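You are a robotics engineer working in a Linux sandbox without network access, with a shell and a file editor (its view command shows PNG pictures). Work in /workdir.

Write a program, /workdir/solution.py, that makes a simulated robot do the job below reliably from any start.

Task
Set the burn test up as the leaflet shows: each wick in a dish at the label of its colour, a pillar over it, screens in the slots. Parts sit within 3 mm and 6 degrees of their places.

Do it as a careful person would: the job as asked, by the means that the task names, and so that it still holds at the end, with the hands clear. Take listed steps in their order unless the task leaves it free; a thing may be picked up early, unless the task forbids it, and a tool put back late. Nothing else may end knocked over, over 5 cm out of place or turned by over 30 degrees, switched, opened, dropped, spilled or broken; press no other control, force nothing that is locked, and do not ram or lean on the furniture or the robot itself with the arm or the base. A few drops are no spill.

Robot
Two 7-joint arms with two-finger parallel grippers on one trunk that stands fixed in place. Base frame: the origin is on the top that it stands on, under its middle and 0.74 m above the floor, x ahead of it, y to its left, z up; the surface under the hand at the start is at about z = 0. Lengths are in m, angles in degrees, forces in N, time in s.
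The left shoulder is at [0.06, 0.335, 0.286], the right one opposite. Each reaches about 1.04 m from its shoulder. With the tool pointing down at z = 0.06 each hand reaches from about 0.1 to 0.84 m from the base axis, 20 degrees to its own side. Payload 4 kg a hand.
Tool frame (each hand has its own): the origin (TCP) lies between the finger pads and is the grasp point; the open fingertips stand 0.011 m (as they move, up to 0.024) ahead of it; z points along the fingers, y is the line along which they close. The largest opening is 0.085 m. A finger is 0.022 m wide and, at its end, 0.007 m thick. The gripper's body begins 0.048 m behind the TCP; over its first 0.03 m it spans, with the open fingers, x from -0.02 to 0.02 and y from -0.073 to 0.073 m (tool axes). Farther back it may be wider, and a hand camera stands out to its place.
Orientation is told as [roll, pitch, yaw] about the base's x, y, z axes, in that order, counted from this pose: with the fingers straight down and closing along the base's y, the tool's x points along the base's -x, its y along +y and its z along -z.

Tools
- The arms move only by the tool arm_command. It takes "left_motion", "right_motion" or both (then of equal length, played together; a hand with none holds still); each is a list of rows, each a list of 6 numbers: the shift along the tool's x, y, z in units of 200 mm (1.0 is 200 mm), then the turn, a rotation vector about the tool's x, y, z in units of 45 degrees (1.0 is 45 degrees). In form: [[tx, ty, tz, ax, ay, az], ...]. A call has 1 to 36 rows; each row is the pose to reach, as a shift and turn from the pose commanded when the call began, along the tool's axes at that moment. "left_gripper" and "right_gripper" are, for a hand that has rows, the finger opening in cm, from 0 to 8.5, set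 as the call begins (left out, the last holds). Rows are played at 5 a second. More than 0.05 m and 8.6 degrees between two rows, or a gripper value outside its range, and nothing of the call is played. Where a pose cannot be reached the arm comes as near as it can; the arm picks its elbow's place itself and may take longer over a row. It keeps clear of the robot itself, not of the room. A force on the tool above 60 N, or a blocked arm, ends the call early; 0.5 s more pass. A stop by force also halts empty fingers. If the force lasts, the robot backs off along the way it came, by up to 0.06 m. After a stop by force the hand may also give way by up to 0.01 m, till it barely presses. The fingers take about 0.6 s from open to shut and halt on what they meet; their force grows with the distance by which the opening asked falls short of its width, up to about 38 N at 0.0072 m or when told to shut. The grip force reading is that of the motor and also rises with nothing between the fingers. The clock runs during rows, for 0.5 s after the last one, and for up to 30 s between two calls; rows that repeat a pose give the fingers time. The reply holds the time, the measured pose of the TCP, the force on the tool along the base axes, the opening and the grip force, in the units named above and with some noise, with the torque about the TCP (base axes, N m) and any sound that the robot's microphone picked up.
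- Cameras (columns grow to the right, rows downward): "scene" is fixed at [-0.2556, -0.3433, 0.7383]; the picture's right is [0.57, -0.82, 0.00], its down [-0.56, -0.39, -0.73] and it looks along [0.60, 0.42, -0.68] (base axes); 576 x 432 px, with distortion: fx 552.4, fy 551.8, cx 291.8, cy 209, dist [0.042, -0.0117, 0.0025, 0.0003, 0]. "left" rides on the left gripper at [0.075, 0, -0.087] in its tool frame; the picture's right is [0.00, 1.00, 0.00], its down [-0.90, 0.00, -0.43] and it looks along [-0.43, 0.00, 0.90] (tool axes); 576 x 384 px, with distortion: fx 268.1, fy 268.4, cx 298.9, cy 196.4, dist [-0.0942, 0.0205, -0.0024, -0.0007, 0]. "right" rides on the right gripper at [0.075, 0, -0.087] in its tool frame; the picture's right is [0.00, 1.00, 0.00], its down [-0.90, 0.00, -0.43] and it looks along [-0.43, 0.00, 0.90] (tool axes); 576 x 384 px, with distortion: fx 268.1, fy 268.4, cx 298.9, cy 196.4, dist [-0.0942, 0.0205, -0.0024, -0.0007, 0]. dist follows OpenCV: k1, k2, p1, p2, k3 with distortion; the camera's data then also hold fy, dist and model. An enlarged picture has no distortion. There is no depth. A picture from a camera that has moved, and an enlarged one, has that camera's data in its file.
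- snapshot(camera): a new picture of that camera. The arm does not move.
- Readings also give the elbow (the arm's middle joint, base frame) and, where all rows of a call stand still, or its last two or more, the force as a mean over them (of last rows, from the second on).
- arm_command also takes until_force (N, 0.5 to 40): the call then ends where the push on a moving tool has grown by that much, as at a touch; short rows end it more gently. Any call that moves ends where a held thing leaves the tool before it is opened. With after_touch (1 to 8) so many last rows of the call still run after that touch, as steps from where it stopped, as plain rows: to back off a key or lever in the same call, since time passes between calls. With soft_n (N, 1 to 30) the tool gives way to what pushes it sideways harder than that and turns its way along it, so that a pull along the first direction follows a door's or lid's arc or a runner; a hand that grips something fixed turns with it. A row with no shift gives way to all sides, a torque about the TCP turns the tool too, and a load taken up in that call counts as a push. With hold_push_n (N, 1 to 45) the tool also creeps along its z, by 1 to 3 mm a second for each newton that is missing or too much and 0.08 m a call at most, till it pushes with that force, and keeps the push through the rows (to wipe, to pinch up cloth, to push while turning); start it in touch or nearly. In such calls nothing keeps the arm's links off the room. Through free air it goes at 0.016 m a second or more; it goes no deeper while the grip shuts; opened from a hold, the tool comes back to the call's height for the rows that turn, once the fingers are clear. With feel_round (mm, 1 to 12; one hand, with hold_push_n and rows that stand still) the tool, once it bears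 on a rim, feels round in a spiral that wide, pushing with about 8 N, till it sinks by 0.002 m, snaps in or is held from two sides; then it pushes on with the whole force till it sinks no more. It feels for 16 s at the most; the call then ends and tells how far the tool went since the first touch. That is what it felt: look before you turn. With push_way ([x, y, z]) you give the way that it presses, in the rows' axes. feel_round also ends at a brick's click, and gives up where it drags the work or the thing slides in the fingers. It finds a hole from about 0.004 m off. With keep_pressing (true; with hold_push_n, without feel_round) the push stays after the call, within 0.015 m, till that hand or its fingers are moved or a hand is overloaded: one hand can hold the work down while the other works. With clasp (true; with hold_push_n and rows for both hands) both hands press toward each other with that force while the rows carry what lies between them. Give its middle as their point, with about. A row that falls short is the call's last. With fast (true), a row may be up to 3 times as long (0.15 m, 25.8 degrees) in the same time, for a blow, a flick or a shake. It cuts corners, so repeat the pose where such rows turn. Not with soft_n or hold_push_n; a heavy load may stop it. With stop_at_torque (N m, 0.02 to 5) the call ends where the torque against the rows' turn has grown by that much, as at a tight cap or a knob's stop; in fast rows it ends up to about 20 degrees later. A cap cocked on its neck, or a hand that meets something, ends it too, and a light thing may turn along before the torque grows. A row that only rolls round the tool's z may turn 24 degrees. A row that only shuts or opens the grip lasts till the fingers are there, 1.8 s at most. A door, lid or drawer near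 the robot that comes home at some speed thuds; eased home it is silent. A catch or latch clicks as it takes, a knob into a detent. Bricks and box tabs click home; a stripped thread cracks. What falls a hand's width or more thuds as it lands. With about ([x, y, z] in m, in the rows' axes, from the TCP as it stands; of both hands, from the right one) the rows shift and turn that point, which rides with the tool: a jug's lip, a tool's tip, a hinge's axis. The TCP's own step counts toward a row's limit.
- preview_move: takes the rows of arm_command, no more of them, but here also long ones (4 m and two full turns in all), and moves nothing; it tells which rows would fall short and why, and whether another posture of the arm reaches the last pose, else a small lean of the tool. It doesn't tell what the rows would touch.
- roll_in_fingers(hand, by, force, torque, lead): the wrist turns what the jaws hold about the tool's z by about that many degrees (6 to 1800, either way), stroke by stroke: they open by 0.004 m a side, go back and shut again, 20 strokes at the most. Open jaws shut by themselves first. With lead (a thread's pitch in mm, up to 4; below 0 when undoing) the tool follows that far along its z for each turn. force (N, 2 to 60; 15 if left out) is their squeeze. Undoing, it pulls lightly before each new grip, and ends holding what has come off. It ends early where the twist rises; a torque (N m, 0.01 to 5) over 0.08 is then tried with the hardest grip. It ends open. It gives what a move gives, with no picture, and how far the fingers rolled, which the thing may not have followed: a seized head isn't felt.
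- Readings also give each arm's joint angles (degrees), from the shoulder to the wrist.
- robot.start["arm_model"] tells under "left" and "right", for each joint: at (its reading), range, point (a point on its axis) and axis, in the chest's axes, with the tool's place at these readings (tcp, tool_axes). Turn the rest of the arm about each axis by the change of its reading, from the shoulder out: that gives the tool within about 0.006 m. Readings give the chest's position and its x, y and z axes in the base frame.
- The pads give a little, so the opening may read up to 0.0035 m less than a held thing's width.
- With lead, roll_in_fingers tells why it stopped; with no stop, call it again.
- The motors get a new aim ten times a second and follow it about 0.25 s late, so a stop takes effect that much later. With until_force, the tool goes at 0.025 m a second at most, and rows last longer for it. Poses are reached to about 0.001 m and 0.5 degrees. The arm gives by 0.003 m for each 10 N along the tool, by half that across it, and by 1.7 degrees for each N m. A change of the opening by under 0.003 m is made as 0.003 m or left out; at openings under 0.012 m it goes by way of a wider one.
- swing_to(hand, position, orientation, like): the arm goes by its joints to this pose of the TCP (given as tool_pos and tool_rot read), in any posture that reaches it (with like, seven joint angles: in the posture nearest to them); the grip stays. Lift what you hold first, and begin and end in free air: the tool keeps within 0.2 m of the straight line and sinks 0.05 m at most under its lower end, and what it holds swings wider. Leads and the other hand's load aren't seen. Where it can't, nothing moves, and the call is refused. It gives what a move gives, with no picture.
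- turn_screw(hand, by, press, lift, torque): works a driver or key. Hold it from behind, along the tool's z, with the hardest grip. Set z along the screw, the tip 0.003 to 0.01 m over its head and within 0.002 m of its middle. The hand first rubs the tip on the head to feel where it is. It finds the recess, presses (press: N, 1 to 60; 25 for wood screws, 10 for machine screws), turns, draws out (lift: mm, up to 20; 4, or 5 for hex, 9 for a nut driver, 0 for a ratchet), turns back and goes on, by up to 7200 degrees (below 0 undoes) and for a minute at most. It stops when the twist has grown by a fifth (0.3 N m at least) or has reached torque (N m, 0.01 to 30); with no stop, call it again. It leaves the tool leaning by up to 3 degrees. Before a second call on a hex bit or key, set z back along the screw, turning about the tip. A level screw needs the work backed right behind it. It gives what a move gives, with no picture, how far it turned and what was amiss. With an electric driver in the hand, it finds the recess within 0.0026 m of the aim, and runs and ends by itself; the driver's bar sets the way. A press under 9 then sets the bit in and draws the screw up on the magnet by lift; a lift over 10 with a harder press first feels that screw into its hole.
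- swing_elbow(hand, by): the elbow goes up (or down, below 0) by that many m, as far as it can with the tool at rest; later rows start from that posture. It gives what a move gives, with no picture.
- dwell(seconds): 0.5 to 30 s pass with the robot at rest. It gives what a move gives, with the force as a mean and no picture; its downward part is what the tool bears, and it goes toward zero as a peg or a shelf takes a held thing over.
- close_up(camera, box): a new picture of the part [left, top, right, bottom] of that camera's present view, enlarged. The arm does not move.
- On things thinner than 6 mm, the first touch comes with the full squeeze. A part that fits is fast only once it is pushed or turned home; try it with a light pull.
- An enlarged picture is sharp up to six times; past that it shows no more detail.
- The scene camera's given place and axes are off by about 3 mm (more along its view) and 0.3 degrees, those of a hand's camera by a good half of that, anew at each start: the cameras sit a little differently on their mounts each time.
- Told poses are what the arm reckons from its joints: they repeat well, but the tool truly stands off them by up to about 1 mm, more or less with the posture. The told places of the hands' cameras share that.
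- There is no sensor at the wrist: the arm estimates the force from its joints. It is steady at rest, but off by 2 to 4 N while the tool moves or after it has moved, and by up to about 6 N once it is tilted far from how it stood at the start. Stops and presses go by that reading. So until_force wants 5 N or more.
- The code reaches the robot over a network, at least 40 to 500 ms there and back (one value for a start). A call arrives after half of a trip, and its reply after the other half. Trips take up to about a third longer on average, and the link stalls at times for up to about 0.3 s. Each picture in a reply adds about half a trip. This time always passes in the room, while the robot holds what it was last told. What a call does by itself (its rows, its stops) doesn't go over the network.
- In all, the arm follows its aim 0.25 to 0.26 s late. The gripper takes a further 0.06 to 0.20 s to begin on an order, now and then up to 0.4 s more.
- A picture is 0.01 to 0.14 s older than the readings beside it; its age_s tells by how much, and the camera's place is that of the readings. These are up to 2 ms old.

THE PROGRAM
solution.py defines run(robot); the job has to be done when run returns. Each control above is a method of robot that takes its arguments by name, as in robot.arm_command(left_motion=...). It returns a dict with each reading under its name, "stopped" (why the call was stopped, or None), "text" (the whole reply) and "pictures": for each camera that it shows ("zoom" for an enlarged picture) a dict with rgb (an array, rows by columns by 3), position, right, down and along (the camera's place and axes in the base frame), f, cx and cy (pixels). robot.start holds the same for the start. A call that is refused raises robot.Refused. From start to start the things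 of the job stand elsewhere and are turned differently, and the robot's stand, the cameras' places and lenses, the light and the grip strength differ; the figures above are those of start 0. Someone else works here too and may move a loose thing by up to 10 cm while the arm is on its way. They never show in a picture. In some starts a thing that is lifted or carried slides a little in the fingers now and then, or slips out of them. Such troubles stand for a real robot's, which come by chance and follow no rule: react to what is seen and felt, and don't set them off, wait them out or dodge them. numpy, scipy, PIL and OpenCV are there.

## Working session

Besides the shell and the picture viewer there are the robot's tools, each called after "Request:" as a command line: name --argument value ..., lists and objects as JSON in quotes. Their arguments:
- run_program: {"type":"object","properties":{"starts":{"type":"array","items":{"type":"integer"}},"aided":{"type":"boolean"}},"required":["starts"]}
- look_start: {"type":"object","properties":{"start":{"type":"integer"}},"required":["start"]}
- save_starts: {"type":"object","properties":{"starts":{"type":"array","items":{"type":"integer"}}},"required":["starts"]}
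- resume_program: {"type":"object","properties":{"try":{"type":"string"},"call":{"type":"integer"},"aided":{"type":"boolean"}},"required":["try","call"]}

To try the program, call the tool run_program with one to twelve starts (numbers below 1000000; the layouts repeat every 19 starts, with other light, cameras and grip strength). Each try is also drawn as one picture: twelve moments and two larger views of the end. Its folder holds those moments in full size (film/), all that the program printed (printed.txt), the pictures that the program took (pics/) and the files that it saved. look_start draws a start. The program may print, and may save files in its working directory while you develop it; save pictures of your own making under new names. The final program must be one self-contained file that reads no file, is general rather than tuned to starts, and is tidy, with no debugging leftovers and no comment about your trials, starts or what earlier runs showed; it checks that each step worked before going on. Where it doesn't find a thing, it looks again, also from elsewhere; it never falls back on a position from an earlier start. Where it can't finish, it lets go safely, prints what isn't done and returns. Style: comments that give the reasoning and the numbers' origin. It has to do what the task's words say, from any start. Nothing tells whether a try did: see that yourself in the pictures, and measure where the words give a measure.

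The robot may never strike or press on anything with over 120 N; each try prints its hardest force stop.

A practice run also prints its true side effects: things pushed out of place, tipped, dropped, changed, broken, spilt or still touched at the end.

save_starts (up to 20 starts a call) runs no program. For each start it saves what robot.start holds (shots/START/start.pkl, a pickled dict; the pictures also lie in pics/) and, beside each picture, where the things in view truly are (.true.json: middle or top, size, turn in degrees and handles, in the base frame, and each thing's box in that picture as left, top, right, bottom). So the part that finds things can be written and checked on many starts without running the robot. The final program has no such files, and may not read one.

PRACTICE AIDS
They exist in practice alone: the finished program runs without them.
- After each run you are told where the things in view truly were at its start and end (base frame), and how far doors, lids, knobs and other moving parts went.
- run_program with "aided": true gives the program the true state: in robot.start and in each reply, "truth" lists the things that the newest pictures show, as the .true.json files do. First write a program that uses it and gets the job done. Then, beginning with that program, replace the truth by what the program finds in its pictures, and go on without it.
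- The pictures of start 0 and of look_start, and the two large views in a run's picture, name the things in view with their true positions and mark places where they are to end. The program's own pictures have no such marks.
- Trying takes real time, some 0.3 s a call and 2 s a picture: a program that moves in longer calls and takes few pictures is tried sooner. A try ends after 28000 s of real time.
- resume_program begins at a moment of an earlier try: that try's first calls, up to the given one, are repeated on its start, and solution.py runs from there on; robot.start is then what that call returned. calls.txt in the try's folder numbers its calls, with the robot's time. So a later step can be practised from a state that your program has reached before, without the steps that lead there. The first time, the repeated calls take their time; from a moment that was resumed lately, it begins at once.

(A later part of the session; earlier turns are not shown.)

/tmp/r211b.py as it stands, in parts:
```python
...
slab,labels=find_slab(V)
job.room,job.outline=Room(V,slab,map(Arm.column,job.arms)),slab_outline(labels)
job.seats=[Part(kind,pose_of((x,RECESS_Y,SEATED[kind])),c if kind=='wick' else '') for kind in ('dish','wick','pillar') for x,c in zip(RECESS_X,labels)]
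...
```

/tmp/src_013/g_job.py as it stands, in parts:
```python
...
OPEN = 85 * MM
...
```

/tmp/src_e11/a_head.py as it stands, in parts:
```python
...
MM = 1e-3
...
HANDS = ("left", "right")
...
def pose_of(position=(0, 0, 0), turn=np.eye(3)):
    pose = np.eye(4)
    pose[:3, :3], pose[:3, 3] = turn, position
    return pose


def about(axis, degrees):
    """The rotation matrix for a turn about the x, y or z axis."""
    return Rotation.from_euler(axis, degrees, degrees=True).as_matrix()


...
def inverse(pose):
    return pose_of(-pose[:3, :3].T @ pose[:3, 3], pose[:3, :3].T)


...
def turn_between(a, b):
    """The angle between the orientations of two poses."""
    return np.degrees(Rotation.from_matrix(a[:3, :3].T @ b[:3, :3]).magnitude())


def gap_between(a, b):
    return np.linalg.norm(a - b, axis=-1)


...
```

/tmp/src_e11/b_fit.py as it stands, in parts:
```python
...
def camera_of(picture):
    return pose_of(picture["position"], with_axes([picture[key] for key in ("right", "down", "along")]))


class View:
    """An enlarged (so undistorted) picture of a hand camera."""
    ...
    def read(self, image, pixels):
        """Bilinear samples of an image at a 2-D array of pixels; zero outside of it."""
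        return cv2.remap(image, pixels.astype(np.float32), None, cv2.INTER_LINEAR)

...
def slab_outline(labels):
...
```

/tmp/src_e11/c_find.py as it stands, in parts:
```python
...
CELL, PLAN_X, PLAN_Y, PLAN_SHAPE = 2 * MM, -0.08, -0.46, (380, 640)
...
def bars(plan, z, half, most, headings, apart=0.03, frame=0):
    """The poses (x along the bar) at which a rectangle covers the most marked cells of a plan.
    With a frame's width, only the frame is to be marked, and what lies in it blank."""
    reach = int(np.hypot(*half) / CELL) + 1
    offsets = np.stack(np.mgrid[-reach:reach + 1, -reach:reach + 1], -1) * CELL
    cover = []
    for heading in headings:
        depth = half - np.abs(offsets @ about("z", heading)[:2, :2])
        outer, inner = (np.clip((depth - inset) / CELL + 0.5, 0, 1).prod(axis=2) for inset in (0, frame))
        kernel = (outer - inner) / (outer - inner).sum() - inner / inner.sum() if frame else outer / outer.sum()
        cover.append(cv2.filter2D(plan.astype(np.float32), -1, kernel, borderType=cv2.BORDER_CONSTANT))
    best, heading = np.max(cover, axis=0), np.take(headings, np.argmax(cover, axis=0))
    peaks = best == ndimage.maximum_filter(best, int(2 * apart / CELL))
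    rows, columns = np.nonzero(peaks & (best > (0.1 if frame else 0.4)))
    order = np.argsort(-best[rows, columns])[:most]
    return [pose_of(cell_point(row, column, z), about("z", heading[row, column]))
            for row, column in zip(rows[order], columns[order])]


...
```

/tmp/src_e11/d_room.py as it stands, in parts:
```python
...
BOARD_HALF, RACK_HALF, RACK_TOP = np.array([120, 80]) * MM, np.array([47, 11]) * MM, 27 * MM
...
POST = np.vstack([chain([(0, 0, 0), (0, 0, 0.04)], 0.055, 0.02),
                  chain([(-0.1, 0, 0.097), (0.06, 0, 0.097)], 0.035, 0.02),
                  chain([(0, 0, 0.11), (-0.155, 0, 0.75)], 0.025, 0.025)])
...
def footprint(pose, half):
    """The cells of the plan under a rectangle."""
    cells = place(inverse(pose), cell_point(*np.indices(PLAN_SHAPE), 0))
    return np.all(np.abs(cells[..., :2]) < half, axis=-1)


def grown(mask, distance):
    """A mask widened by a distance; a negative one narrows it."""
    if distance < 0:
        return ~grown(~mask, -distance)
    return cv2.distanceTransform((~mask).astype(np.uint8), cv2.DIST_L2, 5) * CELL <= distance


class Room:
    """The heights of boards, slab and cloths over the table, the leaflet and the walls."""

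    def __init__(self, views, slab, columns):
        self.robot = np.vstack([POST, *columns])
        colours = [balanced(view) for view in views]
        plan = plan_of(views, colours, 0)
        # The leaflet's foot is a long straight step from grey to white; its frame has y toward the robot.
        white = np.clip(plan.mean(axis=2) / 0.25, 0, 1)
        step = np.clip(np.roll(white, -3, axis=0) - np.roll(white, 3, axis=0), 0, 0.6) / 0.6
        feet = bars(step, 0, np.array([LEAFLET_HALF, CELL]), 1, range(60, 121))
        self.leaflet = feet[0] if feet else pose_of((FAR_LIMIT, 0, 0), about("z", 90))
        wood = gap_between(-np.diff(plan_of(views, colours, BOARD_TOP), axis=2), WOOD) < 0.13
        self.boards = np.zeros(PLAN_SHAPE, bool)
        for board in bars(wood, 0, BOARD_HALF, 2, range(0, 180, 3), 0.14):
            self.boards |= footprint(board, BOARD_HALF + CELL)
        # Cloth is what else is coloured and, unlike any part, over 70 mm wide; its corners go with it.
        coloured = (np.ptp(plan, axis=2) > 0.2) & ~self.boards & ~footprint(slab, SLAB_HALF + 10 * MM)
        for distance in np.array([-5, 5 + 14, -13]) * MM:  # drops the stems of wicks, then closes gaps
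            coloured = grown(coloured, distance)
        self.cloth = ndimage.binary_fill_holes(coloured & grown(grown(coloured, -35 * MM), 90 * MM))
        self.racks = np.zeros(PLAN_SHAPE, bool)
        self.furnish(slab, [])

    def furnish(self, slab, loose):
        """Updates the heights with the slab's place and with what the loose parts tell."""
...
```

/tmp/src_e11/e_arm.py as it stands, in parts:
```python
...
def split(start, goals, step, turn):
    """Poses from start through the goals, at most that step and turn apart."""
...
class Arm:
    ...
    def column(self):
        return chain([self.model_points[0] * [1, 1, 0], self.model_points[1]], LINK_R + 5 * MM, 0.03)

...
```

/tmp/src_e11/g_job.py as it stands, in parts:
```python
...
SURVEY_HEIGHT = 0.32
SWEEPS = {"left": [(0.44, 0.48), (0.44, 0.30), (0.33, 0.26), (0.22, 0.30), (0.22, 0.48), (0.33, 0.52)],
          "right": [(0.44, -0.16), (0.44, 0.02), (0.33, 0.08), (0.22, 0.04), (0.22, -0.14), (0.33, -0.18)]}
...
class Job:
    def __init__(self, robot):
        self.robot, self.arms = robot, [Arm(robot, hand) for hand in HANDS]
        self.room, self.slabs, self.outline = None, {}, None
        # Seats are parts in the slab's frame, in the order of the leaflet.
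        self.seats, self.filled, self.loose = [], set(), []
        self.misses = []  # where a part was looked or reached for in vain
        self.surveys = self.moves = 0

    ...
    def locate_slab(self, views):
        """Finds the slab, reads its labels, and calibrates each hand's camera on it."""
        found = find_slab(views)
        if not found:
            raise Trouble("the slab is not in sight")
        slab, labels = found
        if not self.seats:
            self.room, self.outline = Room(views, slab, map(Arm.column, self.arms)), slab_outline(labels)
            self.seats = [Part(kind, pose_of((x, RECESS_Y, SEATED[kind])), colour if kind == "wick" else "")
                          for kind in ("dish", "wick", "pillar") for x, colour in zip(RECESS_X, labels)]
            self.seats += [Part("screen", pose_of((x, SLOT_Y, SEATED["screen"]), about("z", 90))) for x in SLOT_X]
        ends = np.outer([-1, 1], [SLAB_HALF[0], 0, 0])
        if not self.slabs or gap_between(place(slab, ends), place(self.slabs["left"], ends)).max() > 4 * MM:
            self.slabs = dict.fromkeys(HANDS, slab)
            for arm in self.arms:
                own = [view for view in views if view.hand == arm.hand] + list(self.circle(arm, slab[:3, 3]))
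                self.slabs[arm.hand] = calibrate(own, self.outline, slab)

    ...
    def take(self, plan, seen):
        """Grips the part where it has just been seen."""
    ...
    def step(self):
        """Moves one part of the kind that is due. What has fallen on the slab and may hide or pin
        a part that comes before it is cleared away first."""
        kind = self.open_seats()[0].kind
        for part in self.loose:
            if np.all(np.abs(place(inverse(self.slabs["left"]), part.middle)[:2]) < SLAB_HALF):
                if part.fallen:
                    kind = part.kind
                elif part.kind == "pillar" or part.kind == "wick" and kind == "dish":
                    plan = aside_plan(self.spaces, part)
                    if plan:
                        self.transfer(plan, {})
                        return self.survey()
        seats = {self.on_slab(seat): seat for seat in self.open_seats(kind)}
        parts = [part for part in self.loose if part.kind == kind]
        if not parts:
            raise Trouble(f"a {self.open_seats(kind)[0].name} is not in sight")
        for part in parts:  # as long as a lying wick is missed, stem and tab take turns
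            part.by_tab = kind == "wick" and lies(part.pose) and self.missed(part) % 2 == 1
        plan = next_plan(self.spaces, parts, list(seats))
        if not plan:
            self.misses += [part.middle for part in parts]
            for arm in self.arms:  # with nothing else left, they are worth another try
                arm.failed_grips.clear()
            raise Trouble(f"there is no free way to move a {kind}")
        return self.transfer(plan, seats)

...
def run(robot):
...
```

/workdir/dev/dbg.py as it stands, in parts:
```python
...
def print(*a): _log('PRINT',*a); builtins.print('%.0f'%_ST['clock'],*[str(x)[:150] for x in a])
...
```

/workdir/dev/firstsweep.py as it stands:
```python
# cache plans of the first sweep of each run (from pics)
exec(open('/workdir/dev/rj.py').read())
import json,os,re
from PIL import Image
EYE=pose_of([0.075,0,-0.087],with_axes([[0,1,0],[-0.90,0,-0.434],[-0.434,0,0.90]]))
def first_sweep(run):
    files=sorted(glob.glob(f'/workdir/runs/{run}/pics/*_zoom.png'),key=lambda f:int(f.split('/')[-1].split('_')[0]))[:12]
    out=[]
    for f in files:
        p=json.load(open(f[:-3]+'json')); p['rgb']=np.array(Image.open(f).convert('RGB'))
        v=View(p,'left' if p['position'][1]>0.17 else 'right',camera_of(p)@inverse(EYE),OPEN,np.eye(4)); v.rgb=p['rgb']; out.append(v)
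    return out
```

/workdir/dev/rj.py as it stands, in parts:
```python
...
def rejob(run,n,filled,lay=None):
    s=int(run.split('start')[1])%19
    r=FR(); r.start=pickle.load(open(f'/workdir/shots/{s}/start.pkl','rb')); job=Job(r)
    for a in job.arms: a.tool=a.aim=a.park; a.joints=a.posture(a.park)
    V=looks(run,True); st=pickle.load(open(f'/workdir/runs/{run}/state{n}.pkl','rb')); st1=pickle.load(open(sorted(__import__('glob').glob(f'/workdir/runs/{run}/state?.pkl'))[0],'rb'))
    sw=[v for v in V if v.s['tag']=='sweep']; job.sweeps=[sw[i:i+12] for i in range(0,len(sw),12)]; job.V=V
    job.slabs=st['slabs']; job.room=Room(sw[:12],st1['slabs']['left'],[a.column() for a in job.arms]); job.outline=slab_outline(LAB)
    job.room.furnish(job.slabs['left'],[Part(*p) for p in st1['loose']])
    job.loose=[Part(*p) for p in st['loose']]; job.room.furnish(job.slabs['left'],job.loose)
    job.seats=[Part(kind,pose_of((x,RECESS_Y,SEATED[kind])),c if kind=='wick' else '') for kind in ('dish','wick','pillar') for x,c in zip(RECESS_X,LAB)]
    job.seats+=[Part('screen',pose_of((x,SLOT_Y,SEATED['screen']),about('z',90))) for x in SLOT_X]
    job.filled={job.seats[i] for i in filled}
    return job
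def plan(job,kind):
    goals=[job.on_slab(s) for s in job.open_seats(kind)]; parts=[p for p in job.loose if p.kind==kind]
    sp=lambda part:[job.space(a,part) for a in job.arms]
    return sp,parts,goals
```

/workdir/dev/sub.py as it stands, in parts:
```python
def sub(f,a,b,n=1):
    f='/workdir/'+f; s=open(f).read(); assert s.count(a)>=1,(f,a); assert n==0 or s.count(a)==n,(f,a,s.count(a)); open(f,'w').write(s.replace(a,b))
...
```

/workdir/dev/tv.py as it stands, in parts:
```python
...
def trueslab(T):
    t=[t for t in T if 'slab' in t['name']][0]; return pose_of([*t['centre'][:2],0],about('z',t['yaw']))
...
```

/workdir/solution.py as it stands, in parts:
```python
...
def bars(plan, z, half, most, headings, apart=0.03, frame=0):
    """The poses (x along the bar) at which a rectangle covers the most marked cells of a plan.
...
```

View /workdir/view/a.png

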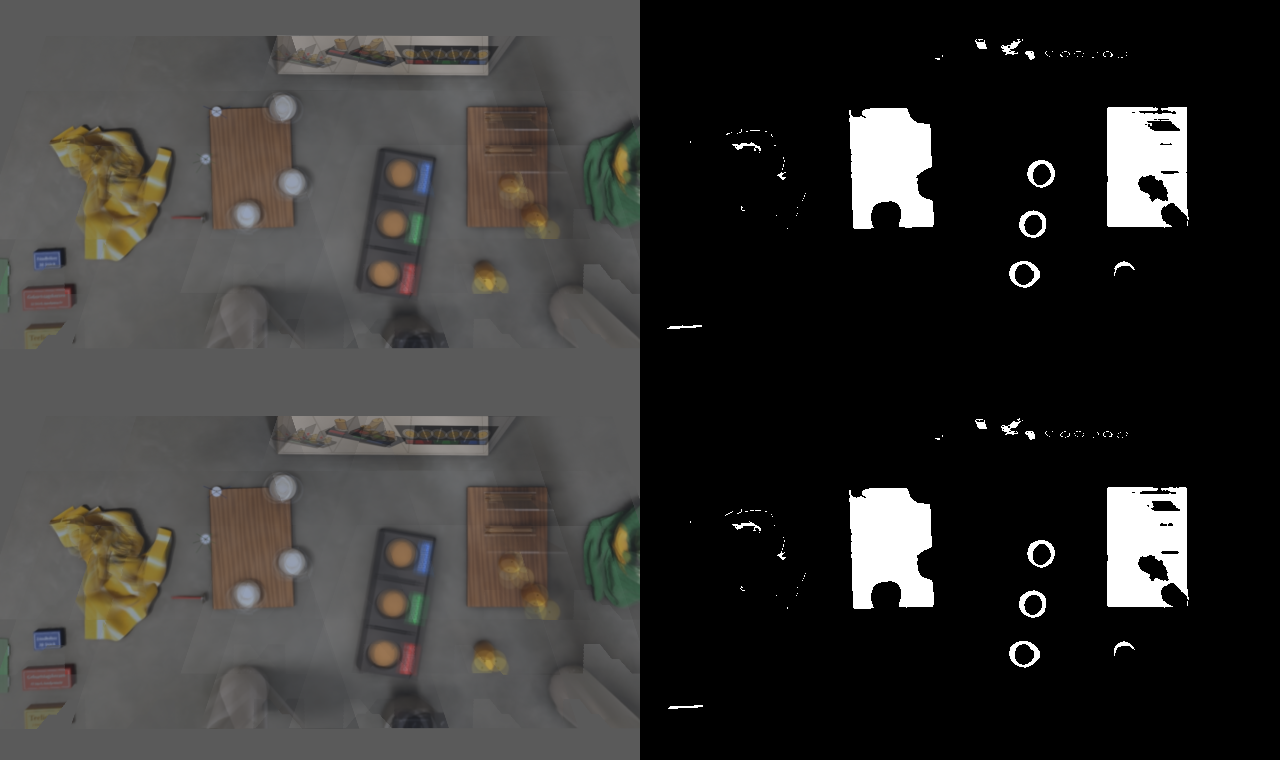

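```bash
cd /workdir; python3 - <<'E'
exec(open('/workdir/dev/sub.py').read())
sub('src/c_find.py','''    best, heading = np.max(cover, axis=0), np.take(headings, np.argmax(cover, axis=0))
''','''    # The slight slope leaves one peak where neighbouring cells tie.
    best = np.max(cover, axis=0) + np.linspace(0, 1e-6, plan.size).reshape(plan.shape)
    heading = np.take(headings, np.argmax(cover, axis=0))
''')
sub('src/d_room.py','''    def __init__(self, views, slab, columns):
        self.robot = np.vstack([POST, *columns])
        colours''','''    def __init__(self, columns):
        self.robot, self.racks = np.vstack([POST, *columns]), np.zeros(PLAN_SHAPE, bool)
        self.leaflet = self.boards = self.cloth = self.heights = None

    def chart(self, views, slab):
        """Finds the leaflet, the boards and the cloths in the survey pictures."""
        colours''')
sub('src/d_room.py','''        self.racks = np.zeros(PLAN_SHAPE, bool)
        self.furnish(slab, [])''','''        self.furnish(slab, [])''')
sub('src/g_job.py','''        self.room, self.slabs, self.outline = None, {}, None
''','''        self.room, self.charted = Room(map(Arm.column, self.arms)), False
        self.slabs, self.outline = {}, None
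''')
sub('src/g_job.py','''        if not self.seats:
            self.room, self.outline = Room(views, slab, map(Arm.column, self.arms)), slab_outline(labels)
''','''        if not self.charted:
            self.room.chart(views, slab)
            self.charted = True
        if not self.seats:
            self.outline = slab_outline(labels)
''')
sub('src/g_job.py','''            self.misses += [part.middle for part in parts]
''','''            self.misses += [part.middle for part in parts]
            self.charted = False  # what seems to be in the way may have been misread
''')
sub('dev/rj.py','''job.room=Room(sw[:12],st1['slabs']['left'],[a.column() for a in job.arms]);''','''job.room.chart(sw[:12],st1['slabs']['left']);''')
E
cat > /tmp/w2.py <<'E'
exec(open('/workdir/dev/firstsweep.py').read())
from multiprocessing import Pool
cv2.setNumThreads(1)
def truth(lay):
    T={}
    for f in glob.glob(f'/workdir/shots/{lay}/pics/*.true.json'):
        d=json.load(open(f)); d=d if isinstance(d,list) else d.get('things',d)
        for t in d: T[t['name']]=t
    return T
def sweeps(run):
    fs=sorted(glob.glob(f'/workdir/runs/{run}/pics/*_zoom.json'),key=lambda f:int(f.split('/')[-1].split('_')[0]))
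    J=[json.load(open(f)) for f in fs]; tool=[(camera_of(j)@inverse(EYE))[:3,3] for j in J]
    want=[np.array([x,y,SURVEY_HEIGHT]) for h in HANDS for x,y in SWEEPS[h]]
    out=[]; i=0
    while i+12<=len(fs):
        m=[min(gap_between(t,np.array(want))) for t in tool[i:i+12]]
        if max(m)<0.01: out.append(fs[i:i+12]); i+=12
        else: i+=1
    return out
def load(fs):
    out=[]
    for f in fs:
        p=json.load(open(f)); p['rgb']=np.array(Image.open(f[:-4]+'png').convert('RGB')); t=camera_of(p)@inverse(EYE)
        out.append(View(p,'left' if t[1,3]>0.17 else 'right',t,OPEN,np.eye(4)))
    return out
def one(run):
    lay=int(run.split('start')[1])%19; T=truth(lay); slab=trueslab(list(T.values())); res=[]; first=None
    tb=np.zeros(PLAN_SHAPE,bool)
    for n,t in T.items():
        if 'board' in n: tb|=footprint(pose_of([*t['centre'][:2],0],about('z',t['yaw']+90)),BOARD_HALF)
    for k,fs in enumerate(sweeps(run)[:4]):
        r=Room([]); r.chart(load(fs),slab); first=first or r
        res.append((run,k,round((tb&~r.boards).sum()/tb.sum(),3),round((r.boards&~grown(tb,4*MM)).sum()/tb.sum(),3),int((r.cloth&grown(tb,0)).sum()),
           int((r.cloth&~grown(first.cloth,10*MM)).sum()),int((first.cloth&~grown(r.cloth,10*MM)).sum()),(1000*(r.leaflet[:2,3]-first.leaflet[:2,3])).round().tolist(),round(turn_between(r.leaflet,first.leaflet))))
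    return res
if 1:
    runs=[r for r in sorted(os.listdir('/workdir/runs')) if r>='027']
    with Pool(os.cpu_count()) as p: R=sum(p.map(one,runs,1),[])
    pickle.dump(R,open('/tmp/w2.pkl','wb')); print(len(R),'sweeps; first',sum(r[1]==0 for r in R))
    for r in R:
        if r[2]>0.04 or r[3]>0.04 or r[4]>100 or r[5]>500 or r[6]>500 or abs(r[7][0])>6 or abs(r[7][1])>20 or r[8]>2: print(r)
E
nproc; time OMP_NUM_THREADS=1 OPENBLAS_NUM_THREADS=1 python3 /tmp/w2.py
```

```text
2
218 sweeps; first 105
('027_start58', 1, np.float64(0.004), np.float64(0.003), 0, 168, 1743, [6.0, -8.0], 0)
('027_start58', 2, np.float64(0.001), np.float64(0.0), 0, 98, 1394, [4.0, 6.0], 0)
('027_start59', 0, np.float64(0.0), np.float64(1.05), 0, 0, 0, [0.0, 0.0], 0)
('027_start61', 0, np.float64(0.012), np.float64(1.055), 0, 0, 0, [0.0, 0.0], 0)
('027_start63', 1, np.float64(0.001), np.float64(0.002), 0, 271, 1283, [6.0, -4.0], 1)
('027_start63', 2, np.float64(0.002), np.float64(0.002), 0, 97, 1446, [-2.0, 4.0], 0)
('027_start65', 2, np.float64(0.001), np.float64(0.001), 0, 176, 746, [2.0, 6.0], 0)
('028_start67', 1, np.float64(0.0), np.float64(0.0), 0, 249, 731, [2.0, -4.0], 0)
('028_start69', 0, np.float64(0.0), np.float64(1.051), 0, 0, 0, [0.0, 0.0], 0)
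('028_start69', 1, np.float64(0.0), np.float64(1.05), 0, 15, 62, [4.0, -6.0], 0)
('028_start70', 1, np.float64(0.0), np.float64(0.0), 0, 15, 1393, [0.0, -6.0], 1)
('028_start71', 1, np.float64(0.0), np.float64(0.0), 0, 0, 2632, [2.0, -4.0], 1)
('028_start73', 1, np.float64(0.0), np.float64(0.007), 0, 0, 753, [0.0, -2.0], 0)
('028_start73', 2, np.float64(0.0), np.float64(0.0), 0, 12, 1996, [0.0, 4.0], 0)
('028_start74', 1, np.float64(0.006), np.float64(0.004), 0, 138, 1380, [4.0, -4.0], 0)
('028_start74', 2, np.float64(0.005), np.float64(0.003), 0, 6, 996, [4.0, 8.0], 0)
('029_start74', 1, np.float64(0.006), np.float64(0.004), 0, 134, 1359, [6.0, -6.0], 0)
('029_start74', 2, np.float64(0.005), np.float64(0.003), 0, 6, 1171, [4.0, 6.0], 0)
('030_start74', 1, np.float64(0.006), np.float64(0.004), 0, 143, 1373, [4.0, -6.0], 0)
('031_start74', 1, np.float64(0.006), np.float64(0.004), 0, 145, 1435, [4.0, -4.0], 0)
('031_start77', 1, np.float64(0.007), np.float64(0.004), 0, 93, 1485, [4.0, -6.0], 0)
('031_start80', 0, np.float64(0.0), np.float64(1.042), 0, 0, 0, [0.0, 0.0], 0)
('031_start80', 1, np.float64(0.0), np.float64(1.055), 0, 389, 1208, [0.0, -2.0], 0)
('031_start88', 0, np.float64(0.0), np.float64(1.051), 0, 0, 0, [0.0, 0.0], 0)
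('031_start88', 1, np.float64(0.0), np.float64(1.051), 0, 17, 141, [4.0, -8.0], 0)
('031_start89', 1, np.float64(0.0), np.float64(0.0), 0, 5, 1330, [2.0, -6.0], 1)
('031_start89', 2, np.float64(0.0), np.float64(0.0), 0, 106, 968, [2.0, 4.0], 0)
('031_start90', 1, np.float64(0.008), np.float64(0.013), 0, 81, 755, [4.0, -2.0], 1)
('031_start93', 1, np.float64(0.003), np.float64(0.001), 0, 118, 1354, [4.0, -6.0], 0)
('032_start5', 2, np.float64(0.01), np.float64(0.01), 0, 204, 1069, [-2.0, 6.0], 0)
('032_start7', 1, np.float64(0.006), np.float64(0.0), 0, 7, 1309, [2.0, -4.0], 1)
('032_start7', 2, np.float64(0.0), np.float64(0.0), 0, 71, 961, [2.0, 4.0], 0)
('033_start105', 1, np.float64(0.0), np.float64(0.0), 0, 403, 992, [0.0, -4.0], 1)
('033_start107', 0, np.float64(0.0), np.float64(1.051), 0, 0, 0, [0.0, 0.0], 0)
('033_start108', 1, np.float64(0.0), np.float64(0.0), 0, 5, 1301, [2.0, -6.0], 0)
('033_start108', 2, np.float64(0.0), np.float64(0.0), 0, 117, 1097, [2.0, 2.0], 0)
('033_start112', 1, np.float64(0.009), np.float64(0.004), 0, 108, 1687, [-2.0, -4.0], 1)
('033_start112', 2, np.float64(0.008), np.float64(0.005), 0, 0, 2034, [0.0, 6.0], 0)
('033_start96', 1, np.float64(0.004), np.float64(0.003), 0, 296, 1359, [4.0, -6.0], 1)
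('033_start96', 2, np.float64(0.004), np.float64(0.001), 0, 86, 1221, [6.0, 8.0], 0)
('033_start97', 0, np.float64(0.0), np.float64(1.05), 0, 0, 0, [0.0, 0.0], 0)
('033_start97', 1, np.float64(0.0), np.float64(1.05), 0, 117, 102, [2.0, -2.0], 1)
('033_start97', 2, np.float64(0.0), np.float64(1.05), 0, 93, 255, [0.0, 6.0], 0)
('033_start97', 3, np.float64(0.0), np.float64(1.05), 0, 0, 0, [0.0, 0.0], 0)
('033_start99', 0, np.float64(0.008), np.float64(1.051), 0, 0, 0, [0.0, 0.0], 0)
('033_start99', 1, np.float64(0.0), np.float64(1.043), 0, 376, 958, [2.0, -2.0], 0)
('034_start108', 1, np.float64(0.0), np.float64(0.0), 0, 3, 1277, [4.0, -6.0], 0)
('034_start108', 2, np.float64(0.0), np.float64(0.0), 0, 123, 1123, [4.0, 4.0], 0)
('034_start115', 1, np.float64(0.004), np.float64(0.003), 0, 303, 1516, [6.0, -12.0], 0)
('034_start126', 0, np.float64(0.0), np.float64(1.051), 0, 0, 0, [0.0, 0.0], 0)
('034_start126', 1, np.float64(0.0), np.float64(1.051), 0, 0, 128, [4.0, -4.0], 1)
('034_start126', 2, np.float64(0.0), np.float64(1.051), 0, 185, 830, [2.0, 4.0], 0)
('034_start126', 3, np.float64(0.0), np.float64(1.051), 0, 0, 20, [-2.0, 0.0], 0)
('034_start127', 1, np.float64(0.0), np.float64(0.0), 0, 84, 1499, [4.0, -6.0], 1)
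('034_start131', 1, np.float64(0.006), np.float64(0.005), 0, 214, 1433, [2.0, -6.0], 0)
('034_start131', 2, np.float64(0.003), np.float64(0.001), 0, 2, 1649, [0.0, 4.0], 0)
('037_start126', 0, np.float64(0.0), np.float64(1.051), 0, 0, 0, [0.0, 0.0], 0)
('037_start126', 1, np.float64(0.0), np.float64(1.051), 0, 0, 153, [2.0, -4.0], 1)
('037_start126', 2, np.float64(0.0), np.float64(1.051), 0, 177, 808, [0.0, 4.0], 0)
('038_start154', 0, np.float64(0.0), np.float64(1.05), 0, 0, 0, [0.0, 0.0], 0)
('038_start156', 0, np.float64(0.0), np.float64(1.042), 0, 0, 0, [0.0, 0.0], 0)
('038_start164', 0, np.float64(0.0), np.float64(1.051), 0, 0, 0, [0.0, 0.0], 0)
('038_start165', 1, np.float64(0.006), np.float64(0.0), 0, 203, 1540, [2.0, -6.0], 1)
('038_start167', 1, np.float64(0.0), np.float64(0.0), 0, 310, 1369, [4.0, -6.0], 1)
('038_start167', 2, np.float64(0.0), np.float64(0.0), 0, 102, 1405, [2.0, 4.0], 1)
('038_start168', 1, np.float64(0.004), np.float64(0.011), 0, 0, 709, [2.0, -4.0], 1)
('039_start172', 1, np.float64(0.004), np.float64(0.003), 0, 17, 1277, [2.0, -4.0], 1)
('039_start173', 0, np.float64(0.012), np.float64(1.051), 0, 0, 0, [0.0, 0.0], 0)
('039_start173', 1, np.float64(0.025), np.float64(1.063), 0, 95, 75, [-2.0, -2.0], 0)
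('039_start175', 0, np.float64(0.0), np.float64(1.043), 0, 0, 0, [0.0, 0.0], 0)
('039_start175', 1, np.float64(0.0), np.float64(1.043), 0, 864, 1066, [0.0, -2.0], 0)
('039_start175', 2, np.float64(0.0), np.float64(1.042), 0, 13, 696, [2.0, 4.0], 0)
('039_start175', 3, np.float64(0.0), np.float64(1.042), 0, 12, 28, [0.0, -2.0], 0)
('039_start176', 2, np.float64(0.004), np.float64(0.001), 0, 165, 1086, [0.0, 10.0], 1)
('039_start178', 1, np.float64(0.0), np.float64(0.0), 0, 214, 1471, [-2.0, -6.0], 1)
('039_start180', 1, np.float64(0.006), np.float64(0.006), 18, 73, 724, [4.0, -8.0], 0)
('040_start175', 0, np.float64(0.0), np.float64(1.043), 0, 0, 0, [0.0, 0.0], 0)
('041_start23', 0, np.float64(0.0), np.float64(1.043), 0, 0, 0, [0.0, 0.0], 0)
('041_start23', 1, np.float64(0.0), np.float64(1.042), 0, 476, 940, [4.0, -6.0], 1)
('041_start23', 2, np.float64(0.0), np.float64(1.042), 0, 3, 1521, [4.0, 6.0], 0)
('041_start23', 3, np.float64(0.0), np.float64(1.043), 0, 55, 0, [0.0, 0.0], 0)
('041_start29', 1, np.float64(0.0), np.float64(0.0), 0, 498, 887, [2.0, -2.0], 0)
('041_start29', 2, np.float64(0.0), np.float64(0.001), 0, 21, 1092, [4.0, 8.0], 0)
('041_start31', 0, np.float64(0.0), np.float64(1.051), 0, 0, 0, [0.0, 0.0], 0)
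('041_start31', 1, np.float64(0.0), np.float64(1.051), 0, 18, 61, [2.0, -6.0], 1)
('041_start31', 2, np.float64(0.0), np.float64(1.051), 0, 168, 878, [0.0, 4.0], 1)
('041_start31', 3, np.float64(0.0), np.float64(1.051), 0, 0, 0, [0.0, 2.0], 0)
('041_start46', 2, np.float64(0.004), np.float64(0.004), 0, 211, 708, [2.0, 6.0], 0)
('042_start183', 0, np.float64(0.0), np.float64(1.051), 0, 0, 0, [0.0, 0.0], 0)
('042_start185', 1, np.float64(0.004), np.float64(0.002), 0, 118, 688, [4.0, -6.0], 1)
('042_start185', 2, np.float64(0.002), np.float64(0.002), 0, 26, 1803, [2.0, 6.0], 1)
('042_start187', 1, np.float64(0.0), np.float64(0.0), 0, 0, 791, [2.0, -4.0], 0)
('042_start188', 1, np.float64(0.014), np.float64(0.007), 0, 115, 1297, [2.0, -4.0], 0)
('042_start194', 0, np.float64(0.0), np.float64(1.042), 0, 0, 0, [0.0, 0.0], 0)
('042_start194', 1, np.float64(0.0), np.float64(1.042), 0, 356, 1068, [0.0, -6.0], 0)
('042_start194', 2, np.float64(0.0), np.float64(1.043), 0, 2, 1620, [0.0, 2.0], 1)
('042_start194', 3, np.float64(0.0), np.float64(1.042), 0, 0, 0, [0.0, 0.0], 0)
('043_start194', 0, np.float64(0.0), np.float64(1.042), 0, 0, 0, [0.0, 0.0], 0)
('043_start194', 1, np.float64(0.0), np.float64(1.042), 0, 322, 1071, [0.0, -4.0], 1)
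('043_start194', 2, np.float64(0.0), np.float64(1.043), 0, 2, 1686, [0.0, 4.0], 0)
('044_start211', 0, np.float64(0.0), np.float64(1.05), 0, 0, 0, [0.0, 0.0], 0)
('044_start211', 1, np.float64(0.012), np.float64(1.051), 0, 4, 141, [2.0, -2.0], 0)
('044_start211', 2, np.float64(0.0), np.float64(1.05), 0, 114, 275, [4.0, 6.0], 1)
('044_start211', 3, np.float64(0.0), np.float64(1.05), 0, 0, 0, [0.0, 0.0], 0)
('044_start212', 2, np.float64(0.004), np.float64(0.004), 0, 190, 664, [2.0, 14.0], 1)
('044_start213', 0, np.float64(0.0), np.float64(1.042), 0, 0, 0, [0.0, 0.0], 0)
('044_start213', 1, np.float64(0.0), np.float64(1.042), 0, 408, 1042, [4.0, -2.0], 0)
('044_start213', 2, np.float64(0.0), np.float64(1.042), 0, 11, 1536, [2.0, 10.0], 0)
('044_start215', 1, np.float64(0.001), np.float64(0.001), 0, 12, 1610, [2.0, -6.0], 1)
('045_start211', 0, np.float64(0.0), np.float64(1.05), 0, 0, 0, [0.0, 0.0], 0)
('045_start211', 1, np.float64(0.012), np.float64(1.051), 0, 4, 130, [-2.0, -4.0], 0)
('045_start211', 2, np.float64(0.0), np.float64(1.05), 0, 126, 257, [0.0, 4.0], 1)
('045_start211', 3, np.float64(0.0), np.float64(1.05), 0, 0, 0, [-4.0, -2.0], 0)
('046_start211', 0, np.float64(0.0), np.float64(1.05), 0, 0, 0, [0.0, 0.0], 0)
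('046_start211', 1, np.float64(0.012), np.float64(1.051), 0, 11, 116, [2.0, -2.0], 0)
('046_start211', 2, np.float64(0.0), np.float64(1.05), 0, 134, 255, [4.0, 6.0], 1)
('046_start211', 3, np.float64(0.0), np.float64(1.05), 0, 0, 0, [0.0, 0.0], 0)
real	4m0.761s
user	7m9.313s
sys	0m24.488s
```

```bash
cd /workdir; python3 - <<'E'
exec(open('/workdir/dev/sub.py').read())
sub('src/g_job.py','''        self.room, self.charted = Room(map(Arm.column, self.arms)), False
        self.slabs, self.outline = {}, None
''','''        self.room, self.slabs, self.outline = Room(map(Arm.column, self.arms)), {}, None
        self.blocked = False  # whether no way was found through the room as it is charted
''')
sub('src/g_job.py','''        if not self.charted:
            self.room.chart(views, slab)
            self.charted = True
''','''        # What seems to block the way may have been misread. Each third survey looks straight on, and sees most.
        if not self.seats or self.blocked and self.surveys % 3 == 1:
            self.room.chart(views, slab)
            self.blocked = False
''')
sub('src/g_job.py','''            self.charted = False  # what seems to be in the way may have been misread
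''','''            self.blocked = True
''')
E
python3 - <<'E'
import json,glob
for lay in (2,4,12,0):
    T=set()
    for f in glob.glob(f'/workdir/shots/{lay}/pics/*.true.json'):
        d=json.load(open(f)); d=d if isinstance(d,list) else d.get('things',d)
        T|={t['name'] for t in d if 'board' in t['name']}
    print(lay,T)
E
sed -i 's/^job.room,job.outline=Room(V,slab,map(Arm.column,job.arms)),slab_outline(labels)/job.room.chart(V,slab); job.outline=slab_outline(labels)/' /tmp/r211b.py; python3 /tmp/r211b.py | tail -1 | cut -c1-100; python3 /tmp/p211.py; diff -r /tmp/src_e11 src; dev/mk.sh final; awk 'length>120' solution.py | wc -l; cp solution.py /tmp/final_e12.py; cp -r src /tmp/src_e12
```

```text
2 {'screen board'}
4 {'screen board'}
12 {'screen board'}
0 {'dish board', 'screen board'}
260 [('dish', [254.0, 324.0, 19.0], 0), ('blue wick', [456.0, 385.0, 43.0], 0), ('green wick', [361.
0 40 0 [ 6. -1.  1. 98.  0. 83. -5.] ('right', 0, np.float64(0.3)) 0
0 40 1 [30. -2. 23. 99.  1. 83. -7.] ('right', 0, np.float64(0.3)) 0
1 -40 0 [ 6. -1.  1. 98.  0. 83. -5.] ('right', 0, np.float64(0.3)) 0
1 -40 1 [31. -2. 25. 99.  1. 83. -7.] ('right', 0, np.float64(0.3)) 0
1 0 0 [ 6. -1.  1. 98.  0. 83. -5.] ('right', 0, np.float64(0.3)) 0
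1 0 1 [30. -2. 24. 99.  1. 83. -7.] ('right', 0, np.float64(0.3)) 0
diff -r /tmp/src_e11/c_find.py src/c_find.py
66c66,68
<     best, heading = np.max(cover, axis=0), np.take(headings, np.argmax(cover, axis=0))
---
>     # The slight slope leaves one peak where neighbouring cells tie.
>     best = np.max(cover, axis=0) + np.linspace(0, 1e-6, plan.size).reshape(plan.shape)
>     heading = np.take(headings, np.argmax(cover, axis=0))
diff -r /tmp/src_e11/d_room.py src/d_room.py
69,70c69,74
<     def __init__(self, views, slab, columns):
<         self.robot = np.vstack([POST, *columns])
---
>     def __init__(self, columns):
>         self.robot, self.racks = np.vstack([POST, *columns]), np.zeros(PLAN_SHAPE, bool)
>         self.leaflet = self.boards = self.cloth = self.heights = None
> 
>     def chart(self, views, slab):
>         """Finds the leaflet, the boards and the cloths in the survey pictures."""
87d90
<         self.racks = np.zeros(PLAN_SHAPE, bool)
diff -r /tmp/src_e11/g_job.py src/g_job.py
44c44,45
<         self.room, self.slabs, self.outline = None, {}, None
---
>         self.room, self.slabs, self.outline = Room(map(Arm.column, self.arms)), {}, None
>         self.blocked = False  # whether no way was found through the room as it is charted
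148a150,153
>         # What seems to block the way may have been misread. Each third survey looks straight on, and sees most.
>         if not self.seats or self.blocked and self.surveys % 3 == 1:
>             self.room.chart(views, slab)
>             self.blocked = False
150c155
<             self.room, self.outline = Room(views, slab, map(Arm.column, self.arms)), slab_outline(labels)
---
>             self.outline = slab_outline(labels)
428a434
>             self.blocked = True
0
```

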